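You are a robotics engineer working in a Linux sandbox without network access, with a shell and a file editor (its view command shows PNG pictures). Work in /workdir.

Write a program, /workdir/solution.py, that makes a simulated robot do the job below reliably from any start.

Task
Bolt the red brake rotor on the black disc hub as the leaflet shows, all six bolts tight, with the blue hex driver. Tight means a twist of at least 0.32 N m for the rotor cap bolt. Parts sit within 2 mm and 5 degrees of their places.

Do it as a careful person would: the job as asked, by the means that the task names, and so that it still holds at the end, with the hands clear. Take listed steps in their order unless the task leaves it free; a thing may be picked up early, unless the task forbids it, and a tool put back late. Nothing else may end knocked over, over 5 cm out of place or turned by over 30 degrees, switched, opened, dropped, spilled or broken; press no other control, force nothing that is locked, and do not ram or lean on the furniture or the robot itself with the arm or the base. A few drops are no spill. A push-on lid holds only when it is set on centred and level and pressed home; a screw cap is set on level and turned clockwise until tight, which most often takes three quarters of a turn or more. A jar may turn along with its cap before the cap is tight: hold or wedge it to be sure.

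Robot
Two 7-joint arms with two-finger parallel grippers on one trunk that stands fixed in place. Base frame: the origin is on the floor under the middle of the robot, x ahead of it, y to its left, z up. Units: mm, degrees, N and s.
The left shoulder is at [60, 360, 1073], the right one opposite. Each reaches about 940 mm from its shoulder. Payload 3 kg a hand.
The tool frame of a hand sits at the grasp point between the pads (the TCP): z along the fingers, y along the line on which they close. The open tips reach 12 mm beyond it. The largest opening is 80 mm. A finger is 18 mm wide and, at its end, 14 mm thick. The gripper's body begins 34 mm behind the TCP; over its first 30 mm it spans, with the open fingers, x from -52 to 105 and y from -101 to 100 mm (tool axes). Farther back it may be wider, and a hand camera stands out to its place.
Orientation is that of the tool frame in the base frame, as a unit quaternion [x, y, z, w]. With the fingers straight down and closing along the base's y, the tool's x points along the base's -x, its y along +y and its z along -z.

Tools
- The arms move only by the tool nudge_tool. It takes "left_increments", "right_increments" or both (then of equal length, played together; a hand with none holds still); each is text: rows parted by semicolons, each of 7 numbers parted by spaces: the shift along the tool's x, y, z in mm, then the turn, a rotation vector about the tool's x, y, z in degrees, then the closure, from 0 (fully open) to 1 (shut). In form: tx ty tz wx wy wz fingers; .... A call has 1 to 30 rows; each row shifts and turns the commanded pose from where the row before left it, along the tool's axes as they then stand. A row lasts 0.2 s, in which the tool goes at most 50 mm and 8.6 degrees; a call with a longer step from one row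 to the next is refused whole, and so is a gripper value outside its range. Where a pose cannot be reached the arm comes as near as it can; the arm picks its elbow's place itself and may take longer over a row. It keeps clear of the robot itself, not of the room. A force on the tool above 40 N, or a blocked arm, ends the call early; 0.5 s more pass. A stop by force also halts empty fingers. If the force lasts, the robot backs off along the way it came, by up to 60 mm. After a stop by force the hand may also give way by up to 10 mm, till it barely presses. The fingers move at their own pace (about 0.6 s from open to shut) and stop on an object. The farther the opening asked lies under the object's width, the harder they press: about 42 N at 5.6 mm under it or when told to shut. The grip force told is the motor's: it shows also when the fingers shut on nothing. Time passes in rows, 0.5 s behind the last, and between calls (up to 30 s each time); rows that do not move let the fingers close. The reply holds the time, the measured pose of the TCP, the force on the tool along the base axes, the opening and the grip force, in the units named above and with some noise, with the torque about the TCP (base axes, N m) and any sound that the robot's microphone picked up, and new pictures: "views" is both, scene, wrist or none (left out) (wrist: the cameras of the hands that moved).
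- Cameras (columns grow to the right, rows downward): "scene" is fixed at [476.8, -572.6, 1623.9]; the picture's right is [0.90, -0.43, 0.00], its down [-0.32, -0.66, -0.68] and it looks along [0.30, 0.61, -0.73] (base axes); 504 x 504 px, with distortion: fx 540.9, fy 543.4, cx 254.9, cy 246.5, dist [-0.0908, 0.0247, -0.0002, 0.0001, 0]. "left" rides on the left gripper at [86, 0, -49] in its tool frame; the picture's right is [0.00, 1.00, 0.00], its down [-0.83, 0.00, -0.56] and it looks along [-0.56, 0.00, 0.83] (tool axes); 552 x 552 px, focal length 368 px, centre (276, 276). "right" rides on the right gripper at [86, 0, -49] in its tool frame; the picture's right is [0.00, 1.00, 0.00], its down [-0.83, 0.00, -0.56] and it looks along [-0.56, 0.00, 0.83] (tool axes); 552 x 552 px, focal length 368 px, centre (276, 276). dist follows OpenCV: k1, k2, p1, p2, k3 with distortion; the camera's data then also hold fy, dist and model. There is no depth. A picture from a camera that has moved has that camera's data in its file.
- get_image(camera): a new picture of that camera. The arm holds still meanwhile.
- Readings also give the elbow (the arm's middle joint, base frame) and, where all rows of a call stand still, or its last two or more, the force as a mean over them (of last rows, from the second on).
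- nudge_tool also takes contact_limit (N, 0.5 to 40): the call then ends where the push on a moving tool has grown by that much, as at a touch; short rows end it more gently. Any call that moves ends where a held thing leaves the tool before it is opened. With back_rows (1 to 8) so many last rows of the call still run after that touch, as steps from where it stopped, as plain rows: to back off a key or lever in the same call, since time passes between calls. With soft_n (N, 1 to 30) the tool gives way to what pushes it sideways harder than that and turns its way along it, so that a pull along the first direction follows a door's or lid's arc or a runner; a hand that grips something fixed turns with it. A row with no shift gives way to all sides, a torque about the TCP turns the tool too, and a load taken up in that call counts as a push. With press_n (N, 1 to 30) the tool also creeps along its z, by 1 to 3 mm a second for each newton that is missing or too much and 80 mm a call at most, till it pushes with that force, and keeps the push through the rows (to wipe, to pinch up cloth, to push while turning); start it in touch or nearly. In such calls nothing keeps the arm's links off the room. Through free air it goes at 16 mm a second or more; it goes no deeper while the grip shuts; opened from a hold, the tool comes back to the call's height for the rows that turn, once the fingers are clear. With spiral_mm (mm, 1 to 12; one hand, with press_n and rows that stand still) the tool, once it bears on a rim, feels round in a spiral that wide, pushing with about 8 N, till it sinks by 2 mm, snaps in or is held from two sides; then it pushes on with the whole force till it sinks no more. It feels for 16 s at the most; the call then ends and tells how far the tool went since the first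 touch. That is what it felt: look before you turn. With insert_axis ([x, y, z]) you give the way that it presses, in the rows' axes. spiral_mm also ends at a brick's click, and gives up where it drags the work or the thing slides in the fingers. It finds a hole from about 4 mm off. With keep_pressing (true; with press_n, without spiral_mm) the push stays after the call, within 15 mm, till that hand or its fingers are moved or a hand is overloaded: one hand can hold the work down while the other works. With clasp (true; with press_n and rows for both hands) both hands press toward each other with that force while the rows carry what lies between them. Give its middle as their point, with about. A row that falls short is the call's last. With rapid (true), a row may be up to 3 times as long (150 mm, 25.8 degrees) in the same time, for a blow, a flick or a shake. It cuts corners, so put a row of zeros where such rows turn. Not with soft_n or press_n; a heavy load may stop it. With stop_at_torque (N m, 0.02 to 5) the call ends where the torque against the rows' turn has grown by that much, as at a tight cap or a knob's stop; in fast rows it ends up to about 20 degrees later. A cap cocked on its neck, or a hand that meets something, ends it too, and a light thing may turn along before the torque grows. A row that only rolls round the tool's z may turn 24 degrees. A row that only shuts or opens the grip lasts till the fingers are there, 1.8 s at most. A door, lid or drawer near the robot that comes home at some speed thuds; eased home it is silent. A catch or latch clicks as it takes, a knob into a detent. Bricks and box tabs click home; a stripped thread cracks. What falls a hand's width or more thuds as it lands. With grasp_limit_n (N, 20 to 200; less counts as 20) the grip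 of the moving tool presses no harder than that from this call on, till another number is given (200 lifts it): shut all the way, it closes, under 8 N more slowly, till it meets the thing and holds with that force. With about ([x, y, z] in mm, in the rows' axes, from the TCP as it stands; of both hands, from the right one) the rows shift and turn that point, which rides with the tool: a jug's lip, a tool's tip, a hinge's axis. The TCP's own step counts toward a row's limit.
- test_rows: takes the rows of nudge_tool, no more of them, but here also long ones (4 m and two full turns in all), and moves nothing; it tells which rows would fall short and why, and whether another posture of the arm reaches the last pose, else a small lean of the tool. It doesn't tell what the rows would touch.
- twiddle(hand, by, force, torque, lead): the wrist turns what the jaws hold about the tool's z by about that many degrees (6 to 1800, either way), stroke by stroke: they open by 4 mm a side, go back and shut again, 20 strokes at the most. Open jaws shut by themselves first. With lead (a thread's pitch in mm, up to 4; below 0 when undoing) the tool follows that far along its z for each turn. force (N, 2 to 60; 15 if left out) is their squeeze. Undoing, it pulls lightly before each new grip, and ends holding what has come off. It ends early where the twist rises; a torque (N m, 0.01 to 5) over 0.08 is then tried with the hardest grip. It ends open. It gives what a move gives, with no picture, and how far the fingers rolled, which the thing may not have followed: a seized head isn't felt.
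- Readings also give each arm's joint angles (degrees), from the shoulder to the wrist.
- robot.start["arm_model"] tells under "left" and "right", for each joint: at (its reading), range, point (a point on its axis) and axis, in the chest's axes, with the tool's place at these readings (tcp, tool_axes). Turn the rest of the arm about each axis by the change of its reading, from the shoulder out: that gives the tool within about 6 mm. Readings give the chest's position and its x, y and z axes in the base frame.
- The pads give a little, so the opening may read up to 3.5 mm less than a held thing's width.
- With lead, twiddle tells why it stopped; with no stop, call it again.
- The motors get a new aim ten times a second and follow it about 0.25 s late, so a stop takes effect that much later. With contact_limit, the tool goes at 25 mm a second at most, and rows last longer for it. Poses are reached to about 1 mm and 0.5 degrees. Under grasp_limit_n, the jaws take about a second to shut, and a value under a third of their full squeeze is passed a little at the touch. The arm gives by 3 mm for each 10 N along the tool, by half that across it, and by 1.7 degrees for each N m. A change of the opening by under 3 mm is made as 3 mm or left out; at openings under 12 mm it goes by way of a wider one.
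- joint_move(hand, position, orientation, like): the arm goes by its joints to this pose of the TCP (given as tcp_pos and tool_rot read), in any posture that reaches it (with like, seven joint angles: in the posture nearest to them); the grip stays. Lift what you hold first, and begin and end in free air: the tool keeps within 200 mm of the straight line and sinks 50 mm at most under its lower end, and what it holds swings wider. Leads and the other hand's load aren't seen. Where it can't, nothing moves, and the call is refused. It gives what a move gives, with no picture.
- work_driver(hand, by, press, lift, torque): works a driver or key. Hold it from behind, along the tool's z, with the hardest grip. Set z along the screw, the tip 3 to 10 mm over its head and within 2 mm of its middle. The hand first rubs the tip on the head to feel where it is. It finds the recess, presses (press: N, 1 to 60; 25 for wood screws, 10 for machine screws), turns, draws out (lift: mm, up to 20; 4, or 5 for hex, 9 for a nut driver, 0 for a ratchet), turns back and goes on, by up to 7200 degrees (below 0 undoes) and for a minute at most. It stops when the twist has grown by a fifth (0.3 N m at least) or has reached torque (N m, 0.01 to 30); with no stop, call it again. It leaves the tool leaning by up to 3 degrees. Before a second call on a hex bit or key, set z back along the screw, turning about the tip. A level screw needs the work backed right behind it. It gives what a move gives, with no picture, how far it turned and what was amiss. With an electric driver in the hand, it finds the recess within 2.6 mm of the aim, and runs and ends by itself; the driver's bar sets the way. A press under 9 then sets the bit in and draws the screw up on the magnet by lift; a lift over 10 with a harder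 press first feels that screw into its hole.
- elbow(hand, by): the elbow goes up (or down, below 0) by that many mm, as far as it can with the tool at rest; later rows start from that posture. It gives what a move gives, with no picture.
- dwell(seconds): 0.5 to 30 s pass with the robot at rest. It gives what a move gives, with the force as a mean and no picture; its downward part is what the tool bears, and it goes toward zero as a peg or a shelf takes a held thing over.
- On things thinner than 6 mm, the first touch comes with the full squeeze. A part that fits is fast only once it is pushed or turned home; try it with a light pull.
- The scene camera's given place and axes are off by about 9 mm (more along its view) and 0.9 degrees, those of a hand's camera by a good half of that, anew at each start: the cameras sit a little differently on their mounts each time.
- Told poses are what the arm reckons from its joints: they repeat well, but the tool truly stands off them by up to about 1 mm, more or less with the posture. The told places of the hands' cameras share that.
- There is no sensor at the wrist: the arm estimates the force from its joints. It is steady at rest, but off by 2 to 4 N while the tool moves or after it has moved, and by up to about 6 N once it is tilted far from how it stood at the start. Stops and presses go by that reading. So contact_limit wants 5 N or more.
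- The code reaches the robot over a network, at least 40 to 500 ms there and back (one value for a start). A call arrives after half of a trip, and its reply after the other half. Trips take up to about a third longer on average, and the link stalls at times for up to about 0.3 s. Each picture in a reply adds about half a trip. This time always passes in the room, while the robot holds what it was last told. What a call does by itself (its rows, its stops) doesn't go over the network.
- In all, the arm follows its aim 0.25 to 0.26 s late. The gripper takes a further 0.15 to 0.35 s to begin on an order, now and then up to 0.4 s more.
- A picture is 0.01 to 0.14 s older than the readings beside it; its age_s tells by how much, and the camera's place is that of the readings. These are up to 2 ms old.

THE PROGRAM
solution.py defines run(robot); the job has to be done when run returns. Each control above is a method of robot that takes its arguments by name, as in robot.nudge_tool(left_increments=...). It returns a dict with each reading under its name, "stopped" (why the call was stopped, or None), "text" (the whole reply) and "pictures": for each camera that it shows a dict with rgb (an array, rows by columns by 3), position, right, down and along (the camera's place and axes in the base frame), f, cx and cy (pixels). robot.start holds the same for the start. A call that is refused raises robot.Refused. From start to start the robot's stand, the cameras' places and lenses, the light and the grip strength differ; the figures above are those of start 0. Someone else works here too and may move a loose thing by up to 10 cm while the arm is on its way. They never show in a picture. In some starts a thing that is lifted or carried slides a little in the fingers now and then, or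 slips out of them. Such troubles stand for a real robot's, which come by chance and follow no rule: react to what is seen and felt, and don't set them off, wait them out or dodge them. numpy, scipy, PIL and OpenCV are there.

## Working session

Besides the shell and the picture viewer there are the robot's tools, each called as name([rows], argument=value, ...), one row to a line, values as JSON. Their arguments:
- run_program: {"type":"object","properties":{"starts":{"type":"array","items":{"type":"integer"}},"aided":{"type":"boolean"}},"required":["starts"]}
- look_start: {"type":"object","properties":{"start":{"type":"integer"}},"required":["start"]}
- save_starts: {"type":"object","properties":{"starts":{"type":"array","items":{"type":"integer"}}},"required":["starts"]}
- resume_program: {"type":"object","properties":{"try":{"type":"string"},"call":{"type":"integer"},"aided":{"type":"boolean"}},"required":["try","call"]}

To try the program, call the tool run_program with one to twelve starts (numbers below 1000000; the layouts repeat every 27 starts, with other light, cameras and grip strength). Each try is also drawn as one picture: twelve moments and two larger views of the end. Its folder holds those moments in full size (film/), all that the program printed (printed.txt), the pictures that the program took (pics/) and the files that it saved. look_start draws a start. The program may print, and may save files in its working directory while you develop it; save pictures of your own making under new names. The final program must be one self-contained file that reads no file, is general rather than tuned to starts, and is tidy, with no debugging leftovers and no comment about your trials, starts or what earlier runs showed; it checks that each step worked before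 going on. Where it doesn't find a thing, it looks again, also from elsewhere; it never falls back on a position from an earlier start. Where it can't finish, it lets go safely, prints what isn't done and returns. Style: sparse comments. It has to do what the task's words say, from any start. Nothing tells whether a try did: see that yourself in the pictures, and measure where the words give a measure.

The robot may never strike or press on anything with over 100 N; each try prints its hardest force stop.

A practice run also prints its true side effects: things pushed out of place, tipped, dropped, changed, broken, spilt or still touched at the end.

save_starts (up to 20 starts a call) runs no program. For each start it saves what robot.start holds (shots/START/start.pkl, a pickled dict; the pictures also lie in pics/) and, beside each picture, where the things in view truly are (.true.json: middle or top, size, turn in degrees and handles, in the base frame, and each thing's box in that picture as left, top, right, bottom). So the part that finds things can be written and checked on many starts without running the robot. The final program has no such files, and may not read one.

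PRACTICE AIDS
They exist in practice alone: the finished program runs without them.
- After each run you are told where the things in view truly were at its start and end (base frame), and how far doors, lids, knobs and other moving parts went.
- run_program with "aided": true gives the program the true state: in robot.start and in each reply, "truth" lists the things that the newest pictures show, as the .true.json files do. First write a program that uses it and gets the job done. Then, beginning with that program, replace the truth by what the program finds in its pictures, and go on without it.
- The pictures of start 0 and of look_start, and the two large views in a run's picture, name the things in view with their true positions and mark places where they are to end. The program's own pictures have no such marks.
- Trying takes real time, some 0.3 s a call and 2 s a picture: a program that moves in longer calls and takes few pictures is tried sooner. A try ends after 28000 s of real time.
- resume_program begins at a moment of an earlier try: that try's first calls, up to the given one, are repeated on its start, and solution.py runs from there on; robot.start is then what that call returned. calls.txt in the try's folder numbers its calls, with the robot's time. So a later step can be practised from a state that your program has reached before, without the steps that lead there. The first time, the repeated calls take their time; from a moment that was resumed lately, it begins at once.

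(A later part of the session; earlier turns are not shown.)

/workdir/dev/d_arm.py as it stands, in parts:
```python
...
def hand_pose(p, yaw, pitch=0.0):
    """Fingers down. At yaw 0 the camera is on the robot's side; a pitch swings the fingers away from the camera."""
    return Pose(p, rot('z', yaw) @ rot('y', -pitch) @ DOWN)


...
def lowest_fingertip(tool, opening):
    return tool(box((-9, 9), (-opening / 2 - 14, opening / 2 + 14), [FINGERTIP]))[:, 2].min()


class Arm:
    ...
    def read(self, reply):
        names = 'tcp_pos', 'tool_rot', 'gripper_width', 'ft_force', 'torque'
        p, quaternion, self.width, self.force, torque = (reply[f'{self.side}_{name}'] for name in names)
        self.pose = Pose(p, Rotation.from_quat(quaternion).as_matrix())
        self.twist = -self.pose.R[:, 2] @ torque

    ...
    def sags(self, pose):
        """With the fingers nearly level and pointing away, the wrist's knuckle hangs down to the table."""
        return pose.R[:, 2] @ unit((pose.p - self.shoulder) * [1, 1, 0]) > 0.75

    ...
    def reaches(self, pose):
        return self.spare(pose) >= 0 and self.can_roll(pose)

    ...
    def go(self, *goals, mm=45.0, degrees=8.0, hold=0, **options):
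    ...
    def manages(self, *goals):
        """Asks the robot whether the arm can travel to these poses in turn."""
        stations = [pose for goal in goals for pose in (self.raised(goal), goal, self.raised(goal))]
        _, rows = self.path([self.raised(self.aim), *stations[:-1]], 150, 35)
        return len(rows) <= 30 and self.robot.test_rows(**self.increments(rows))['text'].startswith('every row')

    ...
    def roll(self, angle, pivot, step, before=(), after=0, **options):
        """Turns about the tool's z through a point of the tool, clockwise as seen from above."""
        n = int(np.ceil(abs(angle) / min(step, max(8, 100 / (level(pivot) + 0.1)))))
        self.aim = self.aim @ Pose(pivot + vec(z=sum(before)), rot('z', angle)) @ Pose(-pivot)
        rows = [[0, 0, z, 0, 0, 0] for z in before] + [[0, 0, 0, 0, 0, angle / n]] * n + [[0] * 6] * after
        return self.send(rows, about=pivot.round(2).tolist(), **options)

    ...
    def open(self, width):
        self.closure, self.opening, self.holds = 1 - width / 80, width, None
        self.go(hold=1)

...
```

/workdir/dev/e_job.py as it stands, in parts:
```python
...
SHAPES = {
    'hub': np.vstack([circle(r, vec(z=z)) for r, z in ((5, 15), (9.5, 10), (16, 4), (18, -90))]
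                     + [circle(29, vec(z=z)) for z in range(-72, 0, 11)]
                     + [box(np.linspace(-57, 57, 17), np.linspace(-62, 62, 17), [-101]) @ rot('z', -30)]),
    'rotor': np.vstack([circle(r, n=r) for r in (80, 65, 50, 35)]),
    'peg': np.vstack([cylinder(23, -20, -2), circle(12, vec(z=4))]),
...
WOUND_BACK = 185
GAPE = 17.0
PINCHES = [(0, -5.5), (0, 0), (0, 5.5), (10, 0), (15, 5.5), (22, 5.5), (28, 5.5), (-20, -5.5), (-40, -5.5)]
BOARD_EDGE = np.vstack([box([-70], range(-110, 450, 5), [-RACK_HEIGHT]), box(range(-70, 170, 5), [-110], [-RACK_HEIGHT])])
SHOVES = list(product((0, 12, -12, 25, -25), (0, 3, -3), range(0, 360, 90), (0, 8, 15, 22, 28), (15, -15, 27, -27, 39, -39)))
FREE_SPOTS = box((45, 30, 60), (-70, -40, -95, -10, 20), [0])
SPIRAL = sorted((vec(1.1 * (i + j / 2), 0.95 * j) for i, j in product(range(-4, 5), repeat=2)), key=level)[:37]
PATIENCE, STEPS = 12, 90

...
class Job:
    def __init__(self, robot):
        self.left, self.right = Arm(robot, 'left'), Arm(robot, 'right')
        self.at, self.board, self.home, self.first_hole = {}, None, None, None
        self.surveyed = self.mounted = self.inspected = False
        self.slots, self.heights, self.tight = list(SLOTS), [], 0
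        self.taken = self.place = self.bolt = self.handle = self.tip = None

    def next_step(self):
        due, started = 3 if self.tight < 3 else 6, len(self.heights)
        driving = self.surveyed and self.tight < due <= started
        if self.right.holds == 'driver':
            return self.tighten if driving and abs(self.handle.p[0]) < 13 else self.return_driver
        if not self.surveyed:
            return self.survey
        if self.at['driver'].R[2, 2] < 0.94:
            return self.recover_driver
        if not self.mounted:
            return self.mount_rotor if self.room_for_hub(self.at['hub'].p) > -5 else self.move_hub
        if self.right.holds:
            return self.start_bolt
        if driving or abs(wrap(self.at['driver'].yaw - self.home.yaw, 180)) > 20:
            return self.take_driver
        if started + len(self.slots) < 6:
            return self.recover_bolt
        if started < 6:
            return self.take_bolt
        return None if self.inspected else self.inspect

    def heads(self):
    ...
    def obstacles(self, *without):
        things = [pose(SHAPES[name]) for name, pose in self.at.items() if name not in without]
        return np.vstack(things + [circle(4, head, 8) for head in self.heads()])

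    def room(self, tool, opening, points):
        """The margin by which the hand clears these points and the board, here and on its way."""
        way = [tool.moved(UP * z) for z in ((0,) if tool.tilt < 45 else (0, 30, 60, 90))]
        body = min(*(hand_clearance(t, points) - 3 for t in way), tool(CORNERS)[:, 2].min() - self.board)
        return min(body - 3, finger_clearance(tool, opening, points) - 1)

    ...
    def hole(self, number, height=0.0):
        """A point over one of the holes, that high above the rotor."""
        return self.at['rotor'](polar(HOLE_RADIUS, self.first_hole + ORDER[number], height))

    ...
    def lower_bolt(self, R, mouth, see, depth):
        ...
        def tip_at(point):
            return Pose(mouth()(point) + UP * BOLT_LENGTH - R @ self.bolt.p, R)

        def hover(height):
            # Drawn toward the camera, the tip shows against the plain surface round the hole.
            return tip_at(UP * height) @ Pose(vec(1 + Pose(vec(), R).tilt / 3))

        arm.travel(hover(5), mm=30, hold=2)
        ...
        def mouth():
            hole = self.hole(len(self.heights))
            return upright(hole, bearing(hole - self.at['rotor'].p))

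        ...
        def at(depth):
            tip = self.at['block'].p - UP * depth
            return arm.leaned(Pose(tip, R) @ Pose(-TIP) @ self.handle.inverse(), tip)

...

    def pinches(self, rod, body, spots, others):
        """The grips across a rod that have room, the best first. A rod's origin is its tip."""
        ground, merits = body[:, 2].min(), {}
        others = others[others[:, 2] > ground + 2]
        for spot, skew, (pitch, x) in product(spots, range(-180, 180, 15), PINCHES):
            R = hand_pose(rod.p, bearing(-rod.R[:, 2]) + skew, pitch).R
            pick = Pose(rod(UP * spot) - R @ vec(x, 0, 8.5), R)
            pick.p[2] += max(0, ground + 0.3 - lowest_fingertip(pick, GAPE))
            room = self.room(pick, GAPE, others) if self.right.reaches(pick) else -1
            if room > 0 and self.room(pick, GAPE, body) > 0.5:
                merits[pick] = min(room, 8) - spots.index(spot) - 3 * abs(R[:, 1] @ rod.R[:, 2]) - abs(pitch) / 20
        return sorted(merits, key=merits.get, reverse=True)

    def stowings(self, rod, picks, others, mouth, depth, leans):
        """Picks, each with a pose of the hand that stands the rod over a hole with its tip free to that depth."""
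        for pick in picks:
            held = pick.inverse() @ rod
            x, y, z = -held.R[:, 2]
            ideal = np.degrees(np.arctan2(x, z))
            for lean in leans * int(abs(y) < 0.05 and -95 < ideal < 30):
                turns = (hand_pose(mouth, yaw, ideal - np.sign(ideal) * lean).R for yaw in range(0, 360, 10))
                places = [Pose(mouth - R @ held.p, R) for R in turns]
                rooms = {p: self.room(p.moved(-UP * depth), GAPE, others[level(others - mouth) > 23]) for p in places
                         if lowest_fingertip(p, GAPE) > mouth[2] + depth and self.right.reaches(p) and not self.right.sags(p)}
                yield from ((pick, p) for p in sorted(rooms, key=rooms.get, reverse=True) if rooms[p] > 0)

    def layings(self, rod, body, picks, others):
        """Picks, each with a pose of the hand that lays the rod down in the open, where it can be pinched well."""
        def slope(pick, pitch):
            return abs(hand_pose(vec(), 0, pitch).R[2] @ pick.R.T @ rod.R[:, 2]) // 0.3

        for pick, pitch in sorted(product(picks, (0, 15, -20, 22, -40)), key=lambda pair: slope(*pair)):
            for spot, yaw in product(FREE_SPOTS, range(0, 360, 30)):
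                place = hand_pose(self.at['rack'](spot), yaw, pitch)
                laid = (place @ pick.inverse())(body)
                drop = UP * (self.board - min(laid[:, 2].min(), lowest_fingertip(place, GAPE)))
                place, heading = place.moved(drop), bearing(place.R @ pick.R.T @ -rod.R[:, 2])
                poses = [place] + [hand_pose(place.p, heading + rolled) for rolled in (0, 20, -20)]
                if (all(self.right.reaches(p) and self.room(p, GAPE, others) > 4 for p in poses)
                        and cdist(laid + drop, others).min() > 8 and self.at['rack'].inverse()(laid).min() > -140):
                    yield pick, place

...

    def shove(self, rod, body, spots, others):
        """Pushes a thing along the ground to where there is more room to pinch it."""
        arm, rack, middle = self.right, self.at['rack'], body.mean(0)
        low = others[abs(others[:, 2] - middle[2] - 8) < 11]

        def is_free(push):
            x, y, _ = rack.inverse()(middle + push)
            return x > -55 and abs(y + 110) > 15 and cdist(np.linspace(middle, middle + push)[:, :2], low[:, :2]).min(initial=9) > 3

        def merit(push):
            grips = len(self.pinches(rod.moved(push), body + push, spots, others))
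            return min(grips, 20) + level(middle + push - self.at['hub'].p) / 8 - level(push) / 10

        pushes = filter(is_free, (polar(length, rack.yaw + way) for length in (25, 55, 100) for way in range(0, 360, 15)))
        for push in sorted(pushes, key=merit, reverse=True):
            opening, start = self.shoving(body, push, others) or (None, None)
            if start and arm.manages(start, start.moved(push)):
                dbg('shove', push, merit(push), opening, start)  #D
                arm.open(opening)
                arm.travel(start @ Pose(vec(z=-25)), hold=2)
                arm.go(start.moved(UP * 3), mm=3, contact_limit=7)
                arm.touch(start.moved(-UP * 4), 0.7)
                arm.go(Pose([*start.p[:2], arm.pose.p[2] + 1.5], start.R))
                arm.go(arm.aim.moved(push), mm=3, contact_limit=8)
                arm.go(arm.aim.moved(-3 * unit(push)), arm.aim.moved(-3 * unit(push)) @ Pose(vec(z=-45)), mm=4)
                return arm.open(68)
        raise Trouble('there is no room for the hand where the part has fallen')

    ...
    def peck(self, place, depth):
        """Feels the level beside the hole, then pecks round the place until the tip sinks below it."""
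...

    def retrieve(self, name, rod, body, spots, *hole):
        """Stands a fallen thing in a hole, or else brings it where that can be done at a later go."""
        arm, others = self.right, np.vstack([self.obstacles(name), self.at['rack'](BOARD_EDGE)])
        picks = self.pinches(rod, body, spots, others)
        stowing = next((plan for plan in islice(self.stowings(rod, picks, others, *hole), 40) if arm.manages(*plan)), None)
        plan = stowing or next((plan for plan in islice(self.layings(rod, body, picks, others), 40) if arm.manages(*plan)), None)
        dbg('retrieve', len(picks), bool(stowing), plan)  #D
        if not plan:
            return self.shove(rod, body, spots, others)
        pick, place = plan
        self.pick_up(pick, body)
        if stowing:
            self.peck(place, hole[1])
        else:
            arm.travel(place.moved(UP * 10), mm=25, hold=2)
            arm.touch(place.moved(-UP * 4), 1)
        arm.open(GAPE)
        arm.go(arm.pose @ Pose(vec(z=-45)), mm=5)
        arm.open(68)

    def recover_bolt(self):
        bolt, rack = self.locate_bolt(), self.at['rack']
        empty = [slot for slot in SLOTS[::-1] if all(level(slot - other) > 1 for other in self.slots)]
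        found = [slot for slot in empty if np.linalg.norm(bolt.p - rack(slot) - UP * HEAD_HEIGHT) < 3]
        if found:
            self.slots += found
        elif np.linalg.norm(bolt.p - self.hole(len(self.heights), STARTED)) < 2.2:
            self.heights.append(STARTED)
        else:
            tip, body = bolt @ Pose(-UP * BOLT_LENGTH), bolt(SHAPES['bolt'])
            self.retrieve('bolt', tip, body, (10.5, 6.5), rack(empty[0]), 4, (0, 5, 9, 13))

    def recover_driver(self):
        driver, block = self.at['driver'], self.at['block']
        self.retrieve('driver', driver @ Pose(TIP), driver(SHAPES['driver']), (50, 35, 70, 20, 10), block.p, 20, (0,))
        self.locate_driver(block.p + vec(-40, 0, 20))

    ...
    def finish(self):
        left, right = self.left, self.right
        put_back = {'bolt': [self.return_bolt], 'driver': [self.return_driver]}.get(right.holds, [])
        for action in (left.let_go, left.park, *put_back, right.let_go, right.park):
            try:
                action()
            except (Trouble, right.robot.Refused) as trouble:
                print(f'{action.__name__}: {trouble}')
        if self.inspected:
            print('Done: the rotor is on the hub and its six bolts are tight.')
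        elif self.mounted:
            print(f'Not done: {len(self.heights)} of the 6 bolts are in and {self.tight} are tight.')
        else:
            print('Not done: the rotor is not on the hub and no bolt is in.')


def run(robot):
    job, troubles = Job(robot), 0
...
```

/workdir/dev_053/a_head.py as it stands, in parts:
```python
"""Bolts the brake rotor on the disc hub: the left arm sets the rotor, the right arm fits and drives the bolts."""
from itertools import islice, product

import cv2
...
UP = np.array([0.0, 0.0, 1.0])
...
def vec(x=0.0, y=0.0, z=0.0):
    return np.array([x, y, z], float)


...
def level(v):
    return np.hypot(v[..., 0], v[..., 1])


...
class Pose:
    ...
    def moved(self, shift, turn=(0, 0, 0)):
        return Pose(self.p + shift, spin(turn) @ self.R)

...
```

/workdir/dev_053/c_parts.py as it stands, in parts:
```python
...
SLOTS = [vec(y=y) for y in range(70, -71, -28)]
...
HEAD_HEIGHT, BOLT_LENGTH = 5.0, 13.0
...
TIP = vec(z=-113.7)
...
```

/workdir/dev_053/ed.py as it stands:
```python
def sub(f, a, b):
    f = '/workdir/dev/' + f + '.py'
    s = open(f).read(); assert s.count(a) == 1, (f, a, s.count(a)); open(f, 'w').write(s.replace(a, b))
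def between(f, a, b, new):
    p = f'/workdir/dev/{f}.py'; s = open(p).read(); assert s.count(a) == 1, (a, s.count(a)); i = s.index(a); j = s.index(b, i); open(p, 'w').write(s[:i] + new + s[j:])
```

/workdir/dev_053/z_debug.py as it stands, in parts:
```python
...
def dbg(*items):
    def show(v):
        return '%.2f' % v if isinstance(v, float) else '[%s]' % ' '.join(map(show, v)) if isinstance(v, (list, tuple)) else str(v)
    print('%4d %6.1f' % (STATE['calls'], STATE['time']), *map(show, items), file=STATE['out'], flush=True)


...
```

```bash
cd /workdir; cat dev/d_arm.py
```

```text
# ---------------------------------------------------------------- the arms

REACH, WRIST, KNUCKLE, ROLLS = 709.0, 207.0, 88.0, (-112, 195)
FINGERTIP, PAD_HEEL = 12.0, vec(-9, 0, -4.75)
GRIP_WIDTHS = {'rotor': (14.8, 19.8), 'bolt': (4.3, 9.3), 'driver': (14.5, 19.5), 'fallen part': (0.6, 14)}
# Boxes in the tool frame: the palm, the block on its back, the camera, the wrist and its knob.
HAND = [((-22, 22), (-104, 104), (-112, -34)), ((-52, 0), (-18, 18), (-85, -38)), ((0, 105), (-15, 15), (-104, -38)),
        ((-44, 44), (-44, 44), (-400, -100)), ((-75, -20), (-75, -20), (-150, -105))]
CORNERS = np.vstack([box(xs, ys, zs[1:]) for xs, ys, zs in HAND])


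def hand_pose(p, yaw, pitch=0.0):
    """Fingers down. At yaw 0 the camera is on the robot's side; a pitch swings the fingers away from the camera."""
    return Pose(p, rot('z', yaw) @ rot('y', -pitch) @ DOWN)


def gap(boxes, points):
    return min(np.linalg.norm(points - np.clip(points, *np.transpose(b)), axis=1).min(initial=999) for b in boxes)


def swept(boxes):
    """The room that these boxes of the tool take on their way in along the fingers."""
    return [(xs, ys, (-400, zs[1])) for xs, ys, zs in boxes]


def fingers(opening):
    return [((-9.2, 9.2), sorted(side * (opening / 2 + np.array(ys))), (-34, front)) for side in (1, -1)
            for ys, front in (((0, 14.5), FINGERTIP), ((8, 30), -4))]


def hand_clearance(tool, points):
    return gap(swept(HAND), tool.inverse()(points))


def finger_clearance(tool, opening, points):
    return gap(swept(fingers(opening)), tool.inverse()(points))


def lowest_fingertip(tool, opening):
    return tool(box((-9, 9), (-opening / 2 - 14, opening / 2 + 14), [FINGERTIP]))[:, 2].min()


class Arm:
    def __init__(self, robot, side):
        self.robot, self.side, self.hand = robot, side, 1 if side == 'right' else -1
        self.shoulder = robot.start['chest position'] + vec(60, -360 * self.hand)
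        self.closure, self.opening, self.floor, self.holds, self.mount = 0.0, 80.0, 988.0, None, np.zeros(6)
        self.load = vec()
        self.read(robot.start)
        self.aim = self.source = self.pose

    def read(self, reply):
        names = 'tcp_pos', 'tool_rot', 'gripper_width', 'ft_force', 'torque'
        p, quaternion, self.width, self.force, torque = (reply[f'{self.side}_{name}'] for name in names)
        self.pose = Pose(p, Rotation.from_quat(quaternion).as_matrix())
        self.twist = -self.pose.R[:, 2] @ torque

    def spare(self, pose):
        """How much farther the arm could stretch at this pose."""
        x, y, z = pose.inverse()(self.shoulder) + vec(z=WRIST)
        return REACH - np.hypot(z, np.hypot(x, y) - KNUCKLE)

    def sags(self, pose):
        """With the fingers nearly level and pointing away, the wrist's knuckle hangs down to the table."""
        return pose.R[:, 2] @ unit((pose.p - self.shoulder) * [1, 1, 0]) > 0.75

    def split(self, pose):
        """Place, lean (a rotation vector) and yaw, the yaw unwound to the wrist's range."""
        lean = unit(np.cross(pose.R[:, 2], UP)) * pose.tilt
        azimuth = bearing(pose.p - self.shoulder)
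        roll = self.hand * (bearing(spin(-lean) @ -pose.R[:, 0]) - azimuth)
        return np.r_[pose.p, lean, azimuth + self.hand * (wrap(roll - 45) + 45)]

    def can_roll(self, pose):
        return ROLLS[0] <= self.hand * (self.split(pose)[6] - bearing(pose.p - self.shoulder)) <= ROLLS[1]

    def reaches(self, pose):
        return self.spare(pose) >= 0 and self.can_roll(pose)

    def yaw_at(self, place, roll):
        return bearing(place - self.shoulder) + self.hand * roll

    def leaned(self, pose, pivot):
        """The pose, swung about the pivot toward the shoulder until the arm reaches it."""
        axis = unit(np.cross(UP, self.shoulder - pivot))
        for angle in np.arange(0, 45, 0.25):
            swung = Pose(pivot, spin(axis * angle)) @ pose.moved(-pivot)
            if self.spare(swung) >= 0:
                return swung
        raise Trouble(f'out of the {self.side} arm\'s reach')

    def increments(self, rows):
        return {f'{self.side}_increments': '; '.join(' '.join(f'{v:.4f}' for v in (*row, self.closure)) for row in rows)}

    def send(self, rows, **options):
        """Runs the rows; tells whether one of the stops that were asked for ended them."""
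        reply = self.robot.nudge_tool(**self.increments(rows), **options)
        self.read(reply)
        stop = reply['stopped']
        if stop or 'out of reach' in reply['text']:
            self.aim = self.pose
        if self.holds and (np.clip(self.width, *GRIP_WIDTHS[self.holds]) != self.width or 'left the tool' in (stop or '')):
            lost, self.holds = self.holds, None
            raise Trouble(f'the {lost} is not in the fingers')
        if stop and 'asked' not in stop and 'left the tool' not in stop and 'contact_limit' not in options:
            raise Trouble(f'the {self.side} hand was {stop}')
        return bool(stop)

    def path(self, goals, mm, degrees):
        """Poses in small steps from the aim through the goals, and the rows that lead to them."""
        poses, start = [self.aim], self.split(self.aim)
        for end in map(self.split, goals):
            step = end - start
            n = int(np.ceil(max(np.linalg.norm(step[:3]) / mm, np.linalg.norm(step[3:]) / degrees) - 1e-3))
            poses += [Pose(s[:3], spin(s[3:6]) @ rot('z', s[6]) @ DOWN) for s in np.linspace(start, end, n + 1)[1:]]
            start = end
        steps = [a.inverse() @ b for a, b in zip(poses, poses[1:])]
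        return poses, [[*step.p, *Rotation.from_matrix(step.R).as_rotvec(degrees=True)] for step in steps]

    def go(self, *goals, mm=45.0, degrees=8.0, hold=0, **options):
        poses, rows = self.path(goals, mm, degrees)
        rows += [[0] * 6] * hold
        for first in range(0, len(rows), 30):
            self.aim = poses[min(first + 30, len(poses) - 1)]
            if self.send(rows[first:first + 30], **options):
                return True
        return False

    def raised(self, pose):
        """The pose drawn back along the fingers, or lifted if they lie flat, until hand and load clear everything."""
        hanging = np.vstack([CORNERS, vec(z=FINGERTIP), self.load if self.holds else vec()])
        back = -pose.R[:, 2] if pose.tilt < 45 else UP
        return self.leaned(pose.moved(back / back[2] * max(0, self.floor - pose(hanging)[:, 2].min())), pose.p)

    def travel(self, goal, **options):
        self.go(self.raised(self.aim), self.raised(goal), goal, **options)

    def manages(self, *goals):
        """Asks the robot whether the arm can travel to these poses in turn."""
        stations = [pose for goal in goals for pose in (self.raised(goal), goal, self.raised(goal))]
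        _, rows = self.path([self.raised(self.aim), *stations[:-1]], 150, 35)
        return len(rows) <= 30 and self.robot.test_rows(**self.increments(rows))['text'].startswith('every row')

    def correct(self):
        """Takes half of the measured miss into the aim; the other half is the joints' friction."""
        turn = Rotation.from_matrix(self.pose.R @ self.aim.R.T).as_rotvec(degrees=True)
        self.aim = self.aim.moved((self.pose.p - self.aim.p) / 2, turn / 2)

    def settle(self, goal):
        for _ in range(3):
            self.go(goal, mm=4, hold=2)
            if level(self.pose.p - goal.p) < 0.4:
                break
            self.correct()

    def roll(self, angle, pivot, step, before=(), after=0, **options):
        """Turns about the tool's z through a point of the tool, clockwise as seen from above."""
        n = int(np.ceil(abs(angle) / min(step, max(8, 100 / (level(pivot) + 0.1)))))
        self.aim = self.aim @ Pose(pivot + vec(z=sum(before)), rot('z', angle)) @ Pose(-pivot)
        rows = [[0, 0, z, 0, 0, 0] for z in before] + [[0, 0, 0, 0, 0, angle / n]] * n + [[0] * 6] * after
        return self.send(rows, about=pivot.round(2).tolist(), **options)

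    def touch(self, goal, mm=1.0, limit=5, slack=2):
        """Goes toward the goal until something is in the way; tells whether something is."""
        way = unit(goal.p - self.aim.p)
        for _ in range(3):
            before = self.pose.p
            if not self.go(goal, mm=mm, contact_limit=limit) or (self.pose.p - before) @ way < 1:
                break
        return (goal.p - self.pose.p) @ way > slack

    def open(self, width):
        self.closure, self.opening, self.holds = 1 - width / 80, width, None
        self.go(hold=1)

    def shut(self, name, points):
        self.closure = 1.0
        self.go(hold=1)
        self.holds, self.source, self.load = name, self.pose, self.pose.inverse()(points)
        self.go(hold=1)

    def let_go(self):
        """Sets what the hand holds down where it was taken, and opens."""
        if self.holds:
            self.travel(self.leaned(self.source.moved(UP * 60), self.source.p), mm=25, hold=2)
            self.touch(self.source.moved(-UP), 2, 7)
        self.open(self.opening)

    def look(self):
        view = View(self.robot.get_image(camera=self.side)['pictures'][self.side], self.pose.p, self.mount, self.width)
        self.pose = view.tool
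        self.correct()
        return view

    def vantage(self, target, distance, roll=0.0, pitch=0.0):
        R = hand_pose(target, self.yaw_at(target, roll), pitch).R
        return self.leaned(Pose(target - R @ CAMERA(vec(z=distance)), R), target)

    def look_at(self, *aim):
        self.travel(self.vantage(*aim), hold=2)
        return self.look()

    def look_round(self, target, distance, turns):
        views = [self.look_at(target, distance, *turn) for turn in turns]
        if not self.mount.any():
            seat_camera(views)
        return views

    def park(self):
        self.travel(hand_pose(vec(400, -400 * self.hand, 1150), 0))
```

```bash
cd /workdir; cp -r dev dev_055; python3 - <<'EOF'
exec(open('/workdir/dev/ed.py').read())
sub('e_job', """            # Drawn toward the camera, the tip shows against the plain surface round the hole.
            return tip_at(UP * height) @ Pose(vec(1 + Pose(vec(), R).tilt / 3))
""", """            # The tip is to show against the plain surface round the hole, and past the axle if the hand is pitched.
            pitch = Pose(vec(), R).tilt
            return tip_at(vec(0, min(pitch, 11), height)) @ Pose(vec(1 + pitch / 5))
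""")
sub('a_head', "from itertools import islice, product\n", "from collections import namedtuple\nfrom itertools import islice, product\n")
sub('e_job', """GAPE = 17.0
""", """GAPE = 17.0
# A fallen rod: where along it and how deep to pinch, how far and how aslant it enters its hole, and the best pinch.
Rod = namedtuple('Rod', 'name spots bite depth leans turn pitch')
FALLEN_BOLT = Rod('bolt', (10.5, 6.5), 8.5, 4, (0, 5, 9, 13), 0, 0)
FALLEN_DRIVER = Rod('driver', (50, 35, 70, 20, 10), 5, 20, (0,), 180, -40)
""")
sub('e_job', "(-20, -5.5), (-40, -5.5)]", "(-20, -5.5), (-40, -5.5), (-50, -5.5)]")
sub('e_job', "PATIENCE, STEPS = 12, 90", "PATIENCE, STEPS = 12, 70")
sub('e_job', """        if self.at['driver'].R[2, 2] < 0.94:
""", """        if self.tight == 6 and not self.inspected:
            return self.inspect
        if self.at['driver'].R[2, 2] < 0.94:
""")
sub('e_job', """        if started < 6:
            return self.take_bolt
        return None if self.inspected else self.inspect
""", """        return self.take_bolt if started < 6 else None
""")
sub('e_job', "self.slots, self.heights, self.tight = list(SLOTS), [], 0", "self.slots, self.heights, self.tight, self.retrievals = list(SLOTS), [], 0, 0")
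sub('e_job', "def pinches(self, rod, body, spots, others):", "def pinches(self, kind, rod, body, others):")
sub('e_job', "product(spots, range(-180, 180, 15), PINCHES)", "product(kind.spots, range(-180, 180, 15), PINCHES)")
sub('e_job', "R @ vec(x, 0, 8.5), R)", "R @ vec(x, 0, kind.bite), R)")
sub('e_job', "min(room, 8) - spots.index(spot) -", "min(room, 8) - kind.spots.index(spot) -")
sub('e_job', "def stowings(self, rod, picks, others, mouth, depth, leans):", "def stowings(self, kind, rod, picks, others, mouth):")
sub('e_job', """with its tip free to that depth.\"\"\"
        for pick in picks:""", """with its tip free to go in.\"\"\"
        arm, others = self.right, others[level(others - mouth) > 23]
        for pick in picks:""")
sub('e_job', "for lean in leans * int(abs(y) < 0.05 and -95 < ideal < 30):", "for lean in kind.leans * int(abs(y) < 0.05 and -95 < ideal < 55):")
sub('e_job', """                rooms = {p: self.room(p.moved(-UP * depth), GAPE, others[level(others - mouth) > 23]) for p in places
                         if lowest_fingertip(p, GAPE) > mouth[2] + depth and self.right.reaches(p) and not self.right.sags(p)}
""", """                rooms = {p: self.room(p.moved(-UP * kind.depth), GAPE, others) for p in places
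                         if lowest_fingertip(p, GAPE) > mouth[2] + kind.depth and arm.reaches(p) and not arm.sags(p)}
""")
sub('e_job', "def layings(self, rod, body, picks, others):", "def layings(self, kind, rod, body, picks, others):")
sub('e_job', """        for pick, pitch in sorted(product(picks, (0, 15, -20, 22, -40)), key=lambda pair: slope(*pair)):
            for spot, yaw in product(FREE_SPOTS, range(0, 360, 30)):""", """        pitches = np.roll((0, 15, -20, 22, -40), self.retrievals)
        for pick, pitch in sorted(product(picks, pitches), key=lambda pair: slope(*pair)):
            for spot, yaw in product(FREE_SPOTS, range(0, 360, 30)):""")
sub('e_job', "[hand_pose(place.p, heading + rolled) for rolled in (0, 20, -20)]", "[hand_pose(place.p, heading + kind.turn + rolled, kind.pitch) for rolled in (0, 20, -20)]")
sub('e_job', "def shove(self, rod, body, spots, others):", "def shove(self, kind, rod, body, others):")
sub('e_job', "self.pinches(rod.moved(push), body + push, spots, others)", "self.pinches(kind, rod.moved(push), body + push, others)")
between('e_job', "    def retrieve(self, name", "        dbg('retrieve'", '''    def retrieve(self, kind, rod, body, mouth):
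        """Stands a fallen thing in a hole, or else brings it where that can be done at a later go."""
        def feasible(plans):
            return next((plan for plan in islice(plans, 40) if arm.manages(*plan)), None)

        arm, others = self.right, np.vstack([self.obstacles(kind.name), self.at['rack'](BOARD_EDGE)])
        picks = self.pinches(kind, rod, body, others)
        stowing = feasible(self.stowings(kind, rod, picks, others, mouth))
        plan = stowing or feasible(self.layings(kind, rod, body, picks, others))
''')
sub('e_job', "return self.shove(rod, body, spots, others)\n        pick, place = plan\n", "return self.shove(kind, rod, body, others)\n        pick, place = plan\n")
sub('e_job', "self.peck(place, hole[1])\n        else:\n", "self.peck(place, kind.depth)\n        else:\n            self.retrievals += 1\n")
sub('e_job', """            tip, body = bolt @ Pose(-UP * BOLT_LENGTH), bolt(SHAPES['bolt'])
            self.retrieve('bolt', tip, body, (10.5, 6.5), rack(empty[0]), 4, (0, 5, 9, 13))
""", """            self.retrieve(FALLEN_BOLT, bolt @ Pose(-UP * BOLT_LENGTH), bolt(SHAPES['bolt']), rack(empty[0]))
""")
sub('e_job', "self.retrieve('driver', driver @ Pose(TIP), driver(SHAPES['driver']), (50, 35, 70, 20, 10), block.p, 20, (0,))", "self.retrieve(FALLEN_DRIVER, driver @ Pose(TIP), driver(SHAPES['driver']), block.p)")
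sub('e_job', """            print('Not done: the rotor is not on the hub and no bolt is in.')
""", """            print('Not done: the rotor is not on the hub and no bolt is in.')
        if self.mounted and (not self.surveyed or self.at['driver'].R[2, 2] < 0.94):
            print('The driver may not be back in its block.')
""")
EOF
cat dev/ed.py; sed -i 's/self\.retrievals/self.layings_made/g' dev/e_job.py; grep -n "def retrieve" -A26 dev/e_job.py; cat dev/t74.py dev/t69.py; cat dev/z_debug.py
```

```text
def sub(f, a, b):
    f = '/workdir/dev/' + f + '.py'
    s = open(f).read(); assert s.count(a) == 1, (f, a, s.count(a)); open(f, 'w').write(s.replace(a, b))
def between(f, a, b, new):
    p = f'/workdir/dev/{f}.py'; s = open(p).read(); assert s.count(a) == 1, (a, s.count(a)); i = s.index(a); j = s.index(b, i); open(p, 'w').write(s[:i] + new + s[j:])
787:    def retrieve(self, kind, rod, body, mouth):
788-        """Stands a fallen thing in a hole, or else brings it where that can be done at a later go."""
789-        def feasible(plans):
790-            return next((plan for plan in islice(plans, 40) if arm.manages(*plan)), None)
791-
792-        arm, others = self.right, np.vstack([self.obstacles(kind.name), self.at['rack'](BOARD_EDGE)])
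793-        picks = self.pinches(kind, rod, body, others)
794-        stowing = feasible(self.stowings(kind, rod, picks, others, mouth))
795-        plan = stowing or feasible(self.layings(kind, rod, body, picks, others))
796-        dbg('retrieve', len(picks), bool(stowing), plan)  #D
797-        if not plan:
798-            return self.shove(kind, rod, body, others)
799-        pick, place = plan
800-        self.pick_up(pick, body)
801-        if stowing:
802-            self.peck(place, kind.depth)
803-        else:
804-            self.layings_made += 1
805-            arm.travel(place.moved(UP * 10), mm=25, hold=2)
806-            arm.touch(place.moved(-UP * 4), 1)
807-        arm.open(GAPE)
808-        arm.go(arm.pose @ Pose(vec(z=-45)), mm=5)
809-        arm.open(68)
810-
811-    def recover_bolt(self):
812-        bolt, rack = self.locate_bolt(), self.at['rack']
813-        empty = [slot for slot in SLOTS[::-1] if all(level(slot - other) > 1 for other in self.slots)]
exec(open('/workdir/dev/off.py').read())
import time
def describe(p):
    return '(yaw %.0f tilt %.0f)' % (p.yaw, p.tilt)
cases = []
for s in (168, 170, 171, 173):
    for f in sorted(glob.glob(f'runs/054_start{s}/state_*survey.pkl')):
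        job = job_of(f)
        if job.at['driver'].tilt > 20: cases.append((s, job))
for s, p, yaw in ((164, (780.59, 260.2, 818.42), -51), (167, (661.2, -249.4, 818), -89), (163, (540, -4, 818.4), 150)):
    job = job_of(glob.glob(f'runs/054_start{s}/state_*take_driver.pkl')[0]); job.at['driver'] = Pose(p, rot('z', yaw) @ rot('x', 180)); cases.append((s, job))
for s, job in cases:
    driver, block = job.at['driver'], job.at['block']
    rod, body, others = driver @ Pose(TIP), driver(SHAPES['driver']), np.vstack([job.obstacles('driver'), job.at['rack'](BOARD_EDGE)])
    t = time.time()
    picks = job.pinches(rod, body, (50, 35, 70, 20, 10), others)
    st = next(job.stowings(rod, picks, others, block.p, 20, (0,)), None)
    la = None if st else next(job.layings(rod, body, picks, others), None)
    print(s, driver, len(picks), 'STOW ' + ' '.join(map(describe, st)) if st else 'LAY ' + ' '.join(map(describe, la)) + str(la[1] @ la[0].inverse() @ driver) if la else 'NONE', '%.1f' % (time.time() - t), flush=True)
raise SystemExit
for f in sorted(glob.glob('runs/054_start16[39]/state_01*survey.pkl')) + sorted(glob.glob('runs/054_start1*/state_*mount_rotor.pkl')):
    job = job_of(f)
    def stop(*a, **k): raise Stop
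    job.right.open = stop
    try: job.take_driver()
    except Stop: print(f, job.handle)
exec(open('/workdir/dev/off.py').read())
import time
sets = pickle.load(open('/tmp/boltsets.pkl', 'rb')); poses = pickle.load(open('/tmp/boltposes.pkl', 'rb'))
def describe(p):
    return '(yaw %.0f tilt %.0f)' % (p.yaw, p.tilt)
for k, s in enumerate(sets):
    job = job_of(glob.glob(f"runs/051_start{s['start']}/state_*swept.pkl")[0])
    job.slots = []
    bolt = Pose(*poses[k]); rack = job.at['rack']
    if min(np.linalg.norm(bolt.p - rack(sl) - UP * 5) for sl in SLOTS) < 3: continue
    rod, body, others = bolt @ Pose(-UP * BOLT_LENGTH), bolt(SHAPES['bolt']), job.obstacles()
    t = time.time()
    picks = job.pinches(rod, body, (10.5, 6.5), others)
    t1 = time.time()
    st = next(job.stowings(rod, picks, others, rack(SLOTS[-1]), 4, (0, 5, 9, 13)), None)
    t2 = time.time()
    la = None if st else next(job.layings(rod, body, picks, others), None)
    t3 = time.time()
    print(k, s['start'], 'tilt', s['tilt'], 'z', s['centre'][2], 'r %.0f' % level(s['centre'] - job.at['hub'].p), rack.inverse()(s['centre'])[:2].round(), len(picks), 'STOW ' + ' '.join(map(describe, st)) if st else 'LAY ' + ' '.join(map(describe, la)) if la else 'NONE', '%.1f %.1f %.1f' % (t1 - t, t2 - t1, t3 - t2), flush=True)


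# ---------------------------------------------------------------- development only
import pickle, sys, time, traceback
np.set_printoptions(suppress=True, precision=2, linewidth=220)
LOG, STATE = [], {'calls': 0, 'time': 0.0, 'seen': set(), 'out': open('trace.txt', 'w')}
Pose.__repr__ = lambda s: '<%.2f %.2f %.2f y%.2f t%.2f>' % (*s.p, s.yaw, s.tilt)


def dbg(*items):
    def show(v):
        return '%.2f' % v if isinstance(v, float) else '[%s]' % ' '.join(map(show, v)) if isinstance(v, (list, tuple)) else str(v)
    print('%4d %6.1f' % (STATE['calls'], STATE['time']), *map(show, items), file=STATE['out'], flush=True)


class Spy:
    def __init__(self, robot):
        self.robot, self.start, self.Refused = robot, robot.start, robot.Refused

    def __getattr__(self, name):
        def call(**kw):
            reply = getattr(self.robot, name)(**kw)
            STATE['calls'] += 1
            STATE['time'] = reply.get('time', STATE['time'])
            STATE['reply'] = reply
            if name == 'get_image':
                STATE['picture'] = reply['pictures'][kw['camera']]
                STATE['truth'] = reply.get('truth', [])
            return reply
        return call


_send, _look = Arm.send, Arm.look


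def send(self, rows, **options):
    try:
        return _send(self, rows, **options)
    finally:
        r, s = STATE['reply'], self.side
        dbg('   ', s[0], sys._getframe(1).f_code.co_name, len(rows), self.pose, 'e', self.pose.p - self.aim.p, 'f', r[s + '_ft_force'], 'tw', float(self.twist), 'w', self.width, 'g', r[s + '_grasp_force'],
            (r['stopped'] or '')[:100], 'OUT OF REACH' * ('out of reach' in r['text']), *[l for l in r['text'].split('\n') if 'sound' in l or 'first touch' in l])


def look(self):
    aim = self.aim
    view = _look(self)
    dbg('    look', len(LOG), 'e', view.tool.p - aim.p, Rotation.from_matrix(view.tool.R @ aim.R.T).as_rotvec(degrees=True))
    LOG.append(dict(side=self.side, tcp=view.tool.p, mount=self.mount.copy(), width=self.width, truth=STATE['truth'], where=sys._getframe(1).f_code.co_name))
    pickle.dump(dict(LOG[-1], picture=STATE['picture']), open('v%03d.pkl' % (len(LOG) - 1), 'wb'))
    for t in STATE['truth']:
        key = str((t['name'], t['centre'], t.get('yaw'), t.get('tilt')))
        if key not in STATE['seen'] and any(w in t['name'] for w in ('brake rotor', 'hub', 'hex', 'bolt')) and t['centre'][2] != 825:
            STATE['seen'].add(key)
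            dbg('        TRUE', t['name'], t['centre'], t.get('yaw'), t.get('tilt'), t.get('foot_top_z'))
    return view


Arm.send, Arm.look = send, look


def failed(job, trouble):
    dbg('##### TROUBLE', trouble)
    print('at call', STATE['calls'], STATE['time'])
    mark(job, 'trouble')
    for camera in ('scene', 'right'):
        for t in job.right.robot.get_image(camera=camera).get('truth', []):
            dbg('        NOW', t['name'], t['centre'], t.get('yaw'), t.get('tilt'), t.get('foot_top_z')) if any(w in t['name'] for w in ('red brake', 'hub', 'hex', 'bolt')) and t['centre'][2] != 825 else 0


def mark(job, name):
    dbg('=====', name)
    def plain(v):
        return ('Pose', v.p, v.R) if isinstance(v, Pose) else {k: plain(x) for k, x in v.items()} if isinstance(v, dict) else v
    state = {k: plain(v) for k, v in vars(job).items() if not isinstance(v, Arm)}
    for arm in (job.left, job.right):
        state[arm.side] = {k: plain(v) for k, v in vars(arm).items() if k != 'robot'}
    pickle.dump((STATE['calls'], state), open('state_%04d_%s.pkl' % (STATE['calls'], name), 'wb'))


def restored(robot, state):
    def rich(v):
        return Pose(*v[1:]) if isinstance(v, tuple) and v and isinstance(v[0], str) and v[0] == 'Pose' else {k: rich(x) for k, x in v.items()} if isinstance(v, dict) else v
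    STATE['calls'], state = state
    job = _Job.__new__(_Job)
    for side in ('left', 'right'):
        arm = Arm.__new__(Arm)
        vars(arm).update(rich(state.pop(side)), robot=robot)
        setattr(job, side, arm)
    vars(job).update(rich(state))
    return job


_run, _Job = run, Job


def run(robot):
    _run(Spy(robot))
```

```bash
cd /workdir; python3 - <<'EOF'
exec(open('/workdir/dev/ed.py').read())
between('e_job', "        if self.inspected:\n            print('Done", "\n\ndef run(robot)", '''        if not self.mounted:
            print('Not done: the rotor is not on the hub and no bolt is in.')
        elif not self.inspected:
            print(f'Not done: {len(self.heights)} of the 6 bolts are in and {self.tight} are tight.')
        elif self.next_step():
            print('The six bolts are tight, but the driver may not be back in its block.')
        else:
            print('Done: the rotor is on the hub and its six bolts are tight.')
''')
s = open('dev/t74.py').read()
s = s.replace("job.pinches(rod, body, (50, 35, 70, 20, 10), others)", "job.pinches(FALLEN_DRIVER, rod, body, others); job.layings_made = 0").replace("job.stowings(rod, picks, others, block.p, 20, (0,))", "job.stowings(FALLEN_DRIVER, rod, picks, others, block.p)").replace("job.layings(rod, body, picks, others)", "job.layings(FALLEN_DRIVER, rod, body, picks, others)")
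open('dev/t74.py', 'w').write(s)
s = open('dev/t69.py').read()
s = s.replace("job.pinches(rod, body, (10.5, 6.5), others)", "job.pinches(FALLEN_BOLT, rod, body, others); job.layings_made = 0").replace("job.stowings(rod, picks, others, rack(SLOTS[-1]), 4, (0, 5, 9, 13))", "job.stowings(FALLEN_BOLT, rod, picks, others, rack(SLOTS[-1]))").replace("job.layings(rod, body, picks, others)", "job.layings(FALLEN_BOLT, rod, body, picks, others)")
open('dev/t69.py', 'w').write(s)
EOF
./build.sh; timeout 500 python3 dev/t74.py
```

```text
1697 solution.py
168 <607.14 -24.46 814.28 y59.39 t79.27> 17 LAY (yaw -32 tilt 15) (yaw 120 tilt 0)<745.87 -185.15 823.72 y-146.91 t64.27> 6.6
170 <786.48 -135.07 839.40 y35.69 t75.06> 1 LAY (yaw -44 tilt 0) (yaw -60 tilt 22)<710.03 -230.34 837.70 y34.91 t82.94> 1.5
171 <665.85 -123.07 831.98 y24.83 t78.96> 27 LAY (yaw -69 tilt 15) (yaw -0 tilt 0)<612.17 -294.88 829.96 y88.55 t86.04> 1.2
173 <727.18 -8.05 830.68 y28.16 t79.70> 77 LAY (yaw -65 tilt 0) (yaw -0 tilt 20)<653.91 -245.36 829.60 y86.84 t80.30> 1.2
164 <780.59 260.20 818.42 y-51.00 t0.00> 0 NONE 0.1
167 <661.20 -249.40 818.00 y-89.00 t0.00> 472 LAY (yaw 91 tilt 28) (yaw 90 tilt 40)<733.99 -140.26 847.56 y-90.00 t68.00> 1.9
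163 <540.00 -4.00 818.40 y150.00 t0.00> 361 LAY (yaw 150 tilt 28) (yaw -30 tilt 40)<705.73 -230.58 847.89 y-30.00 t68.00> 1.7
```

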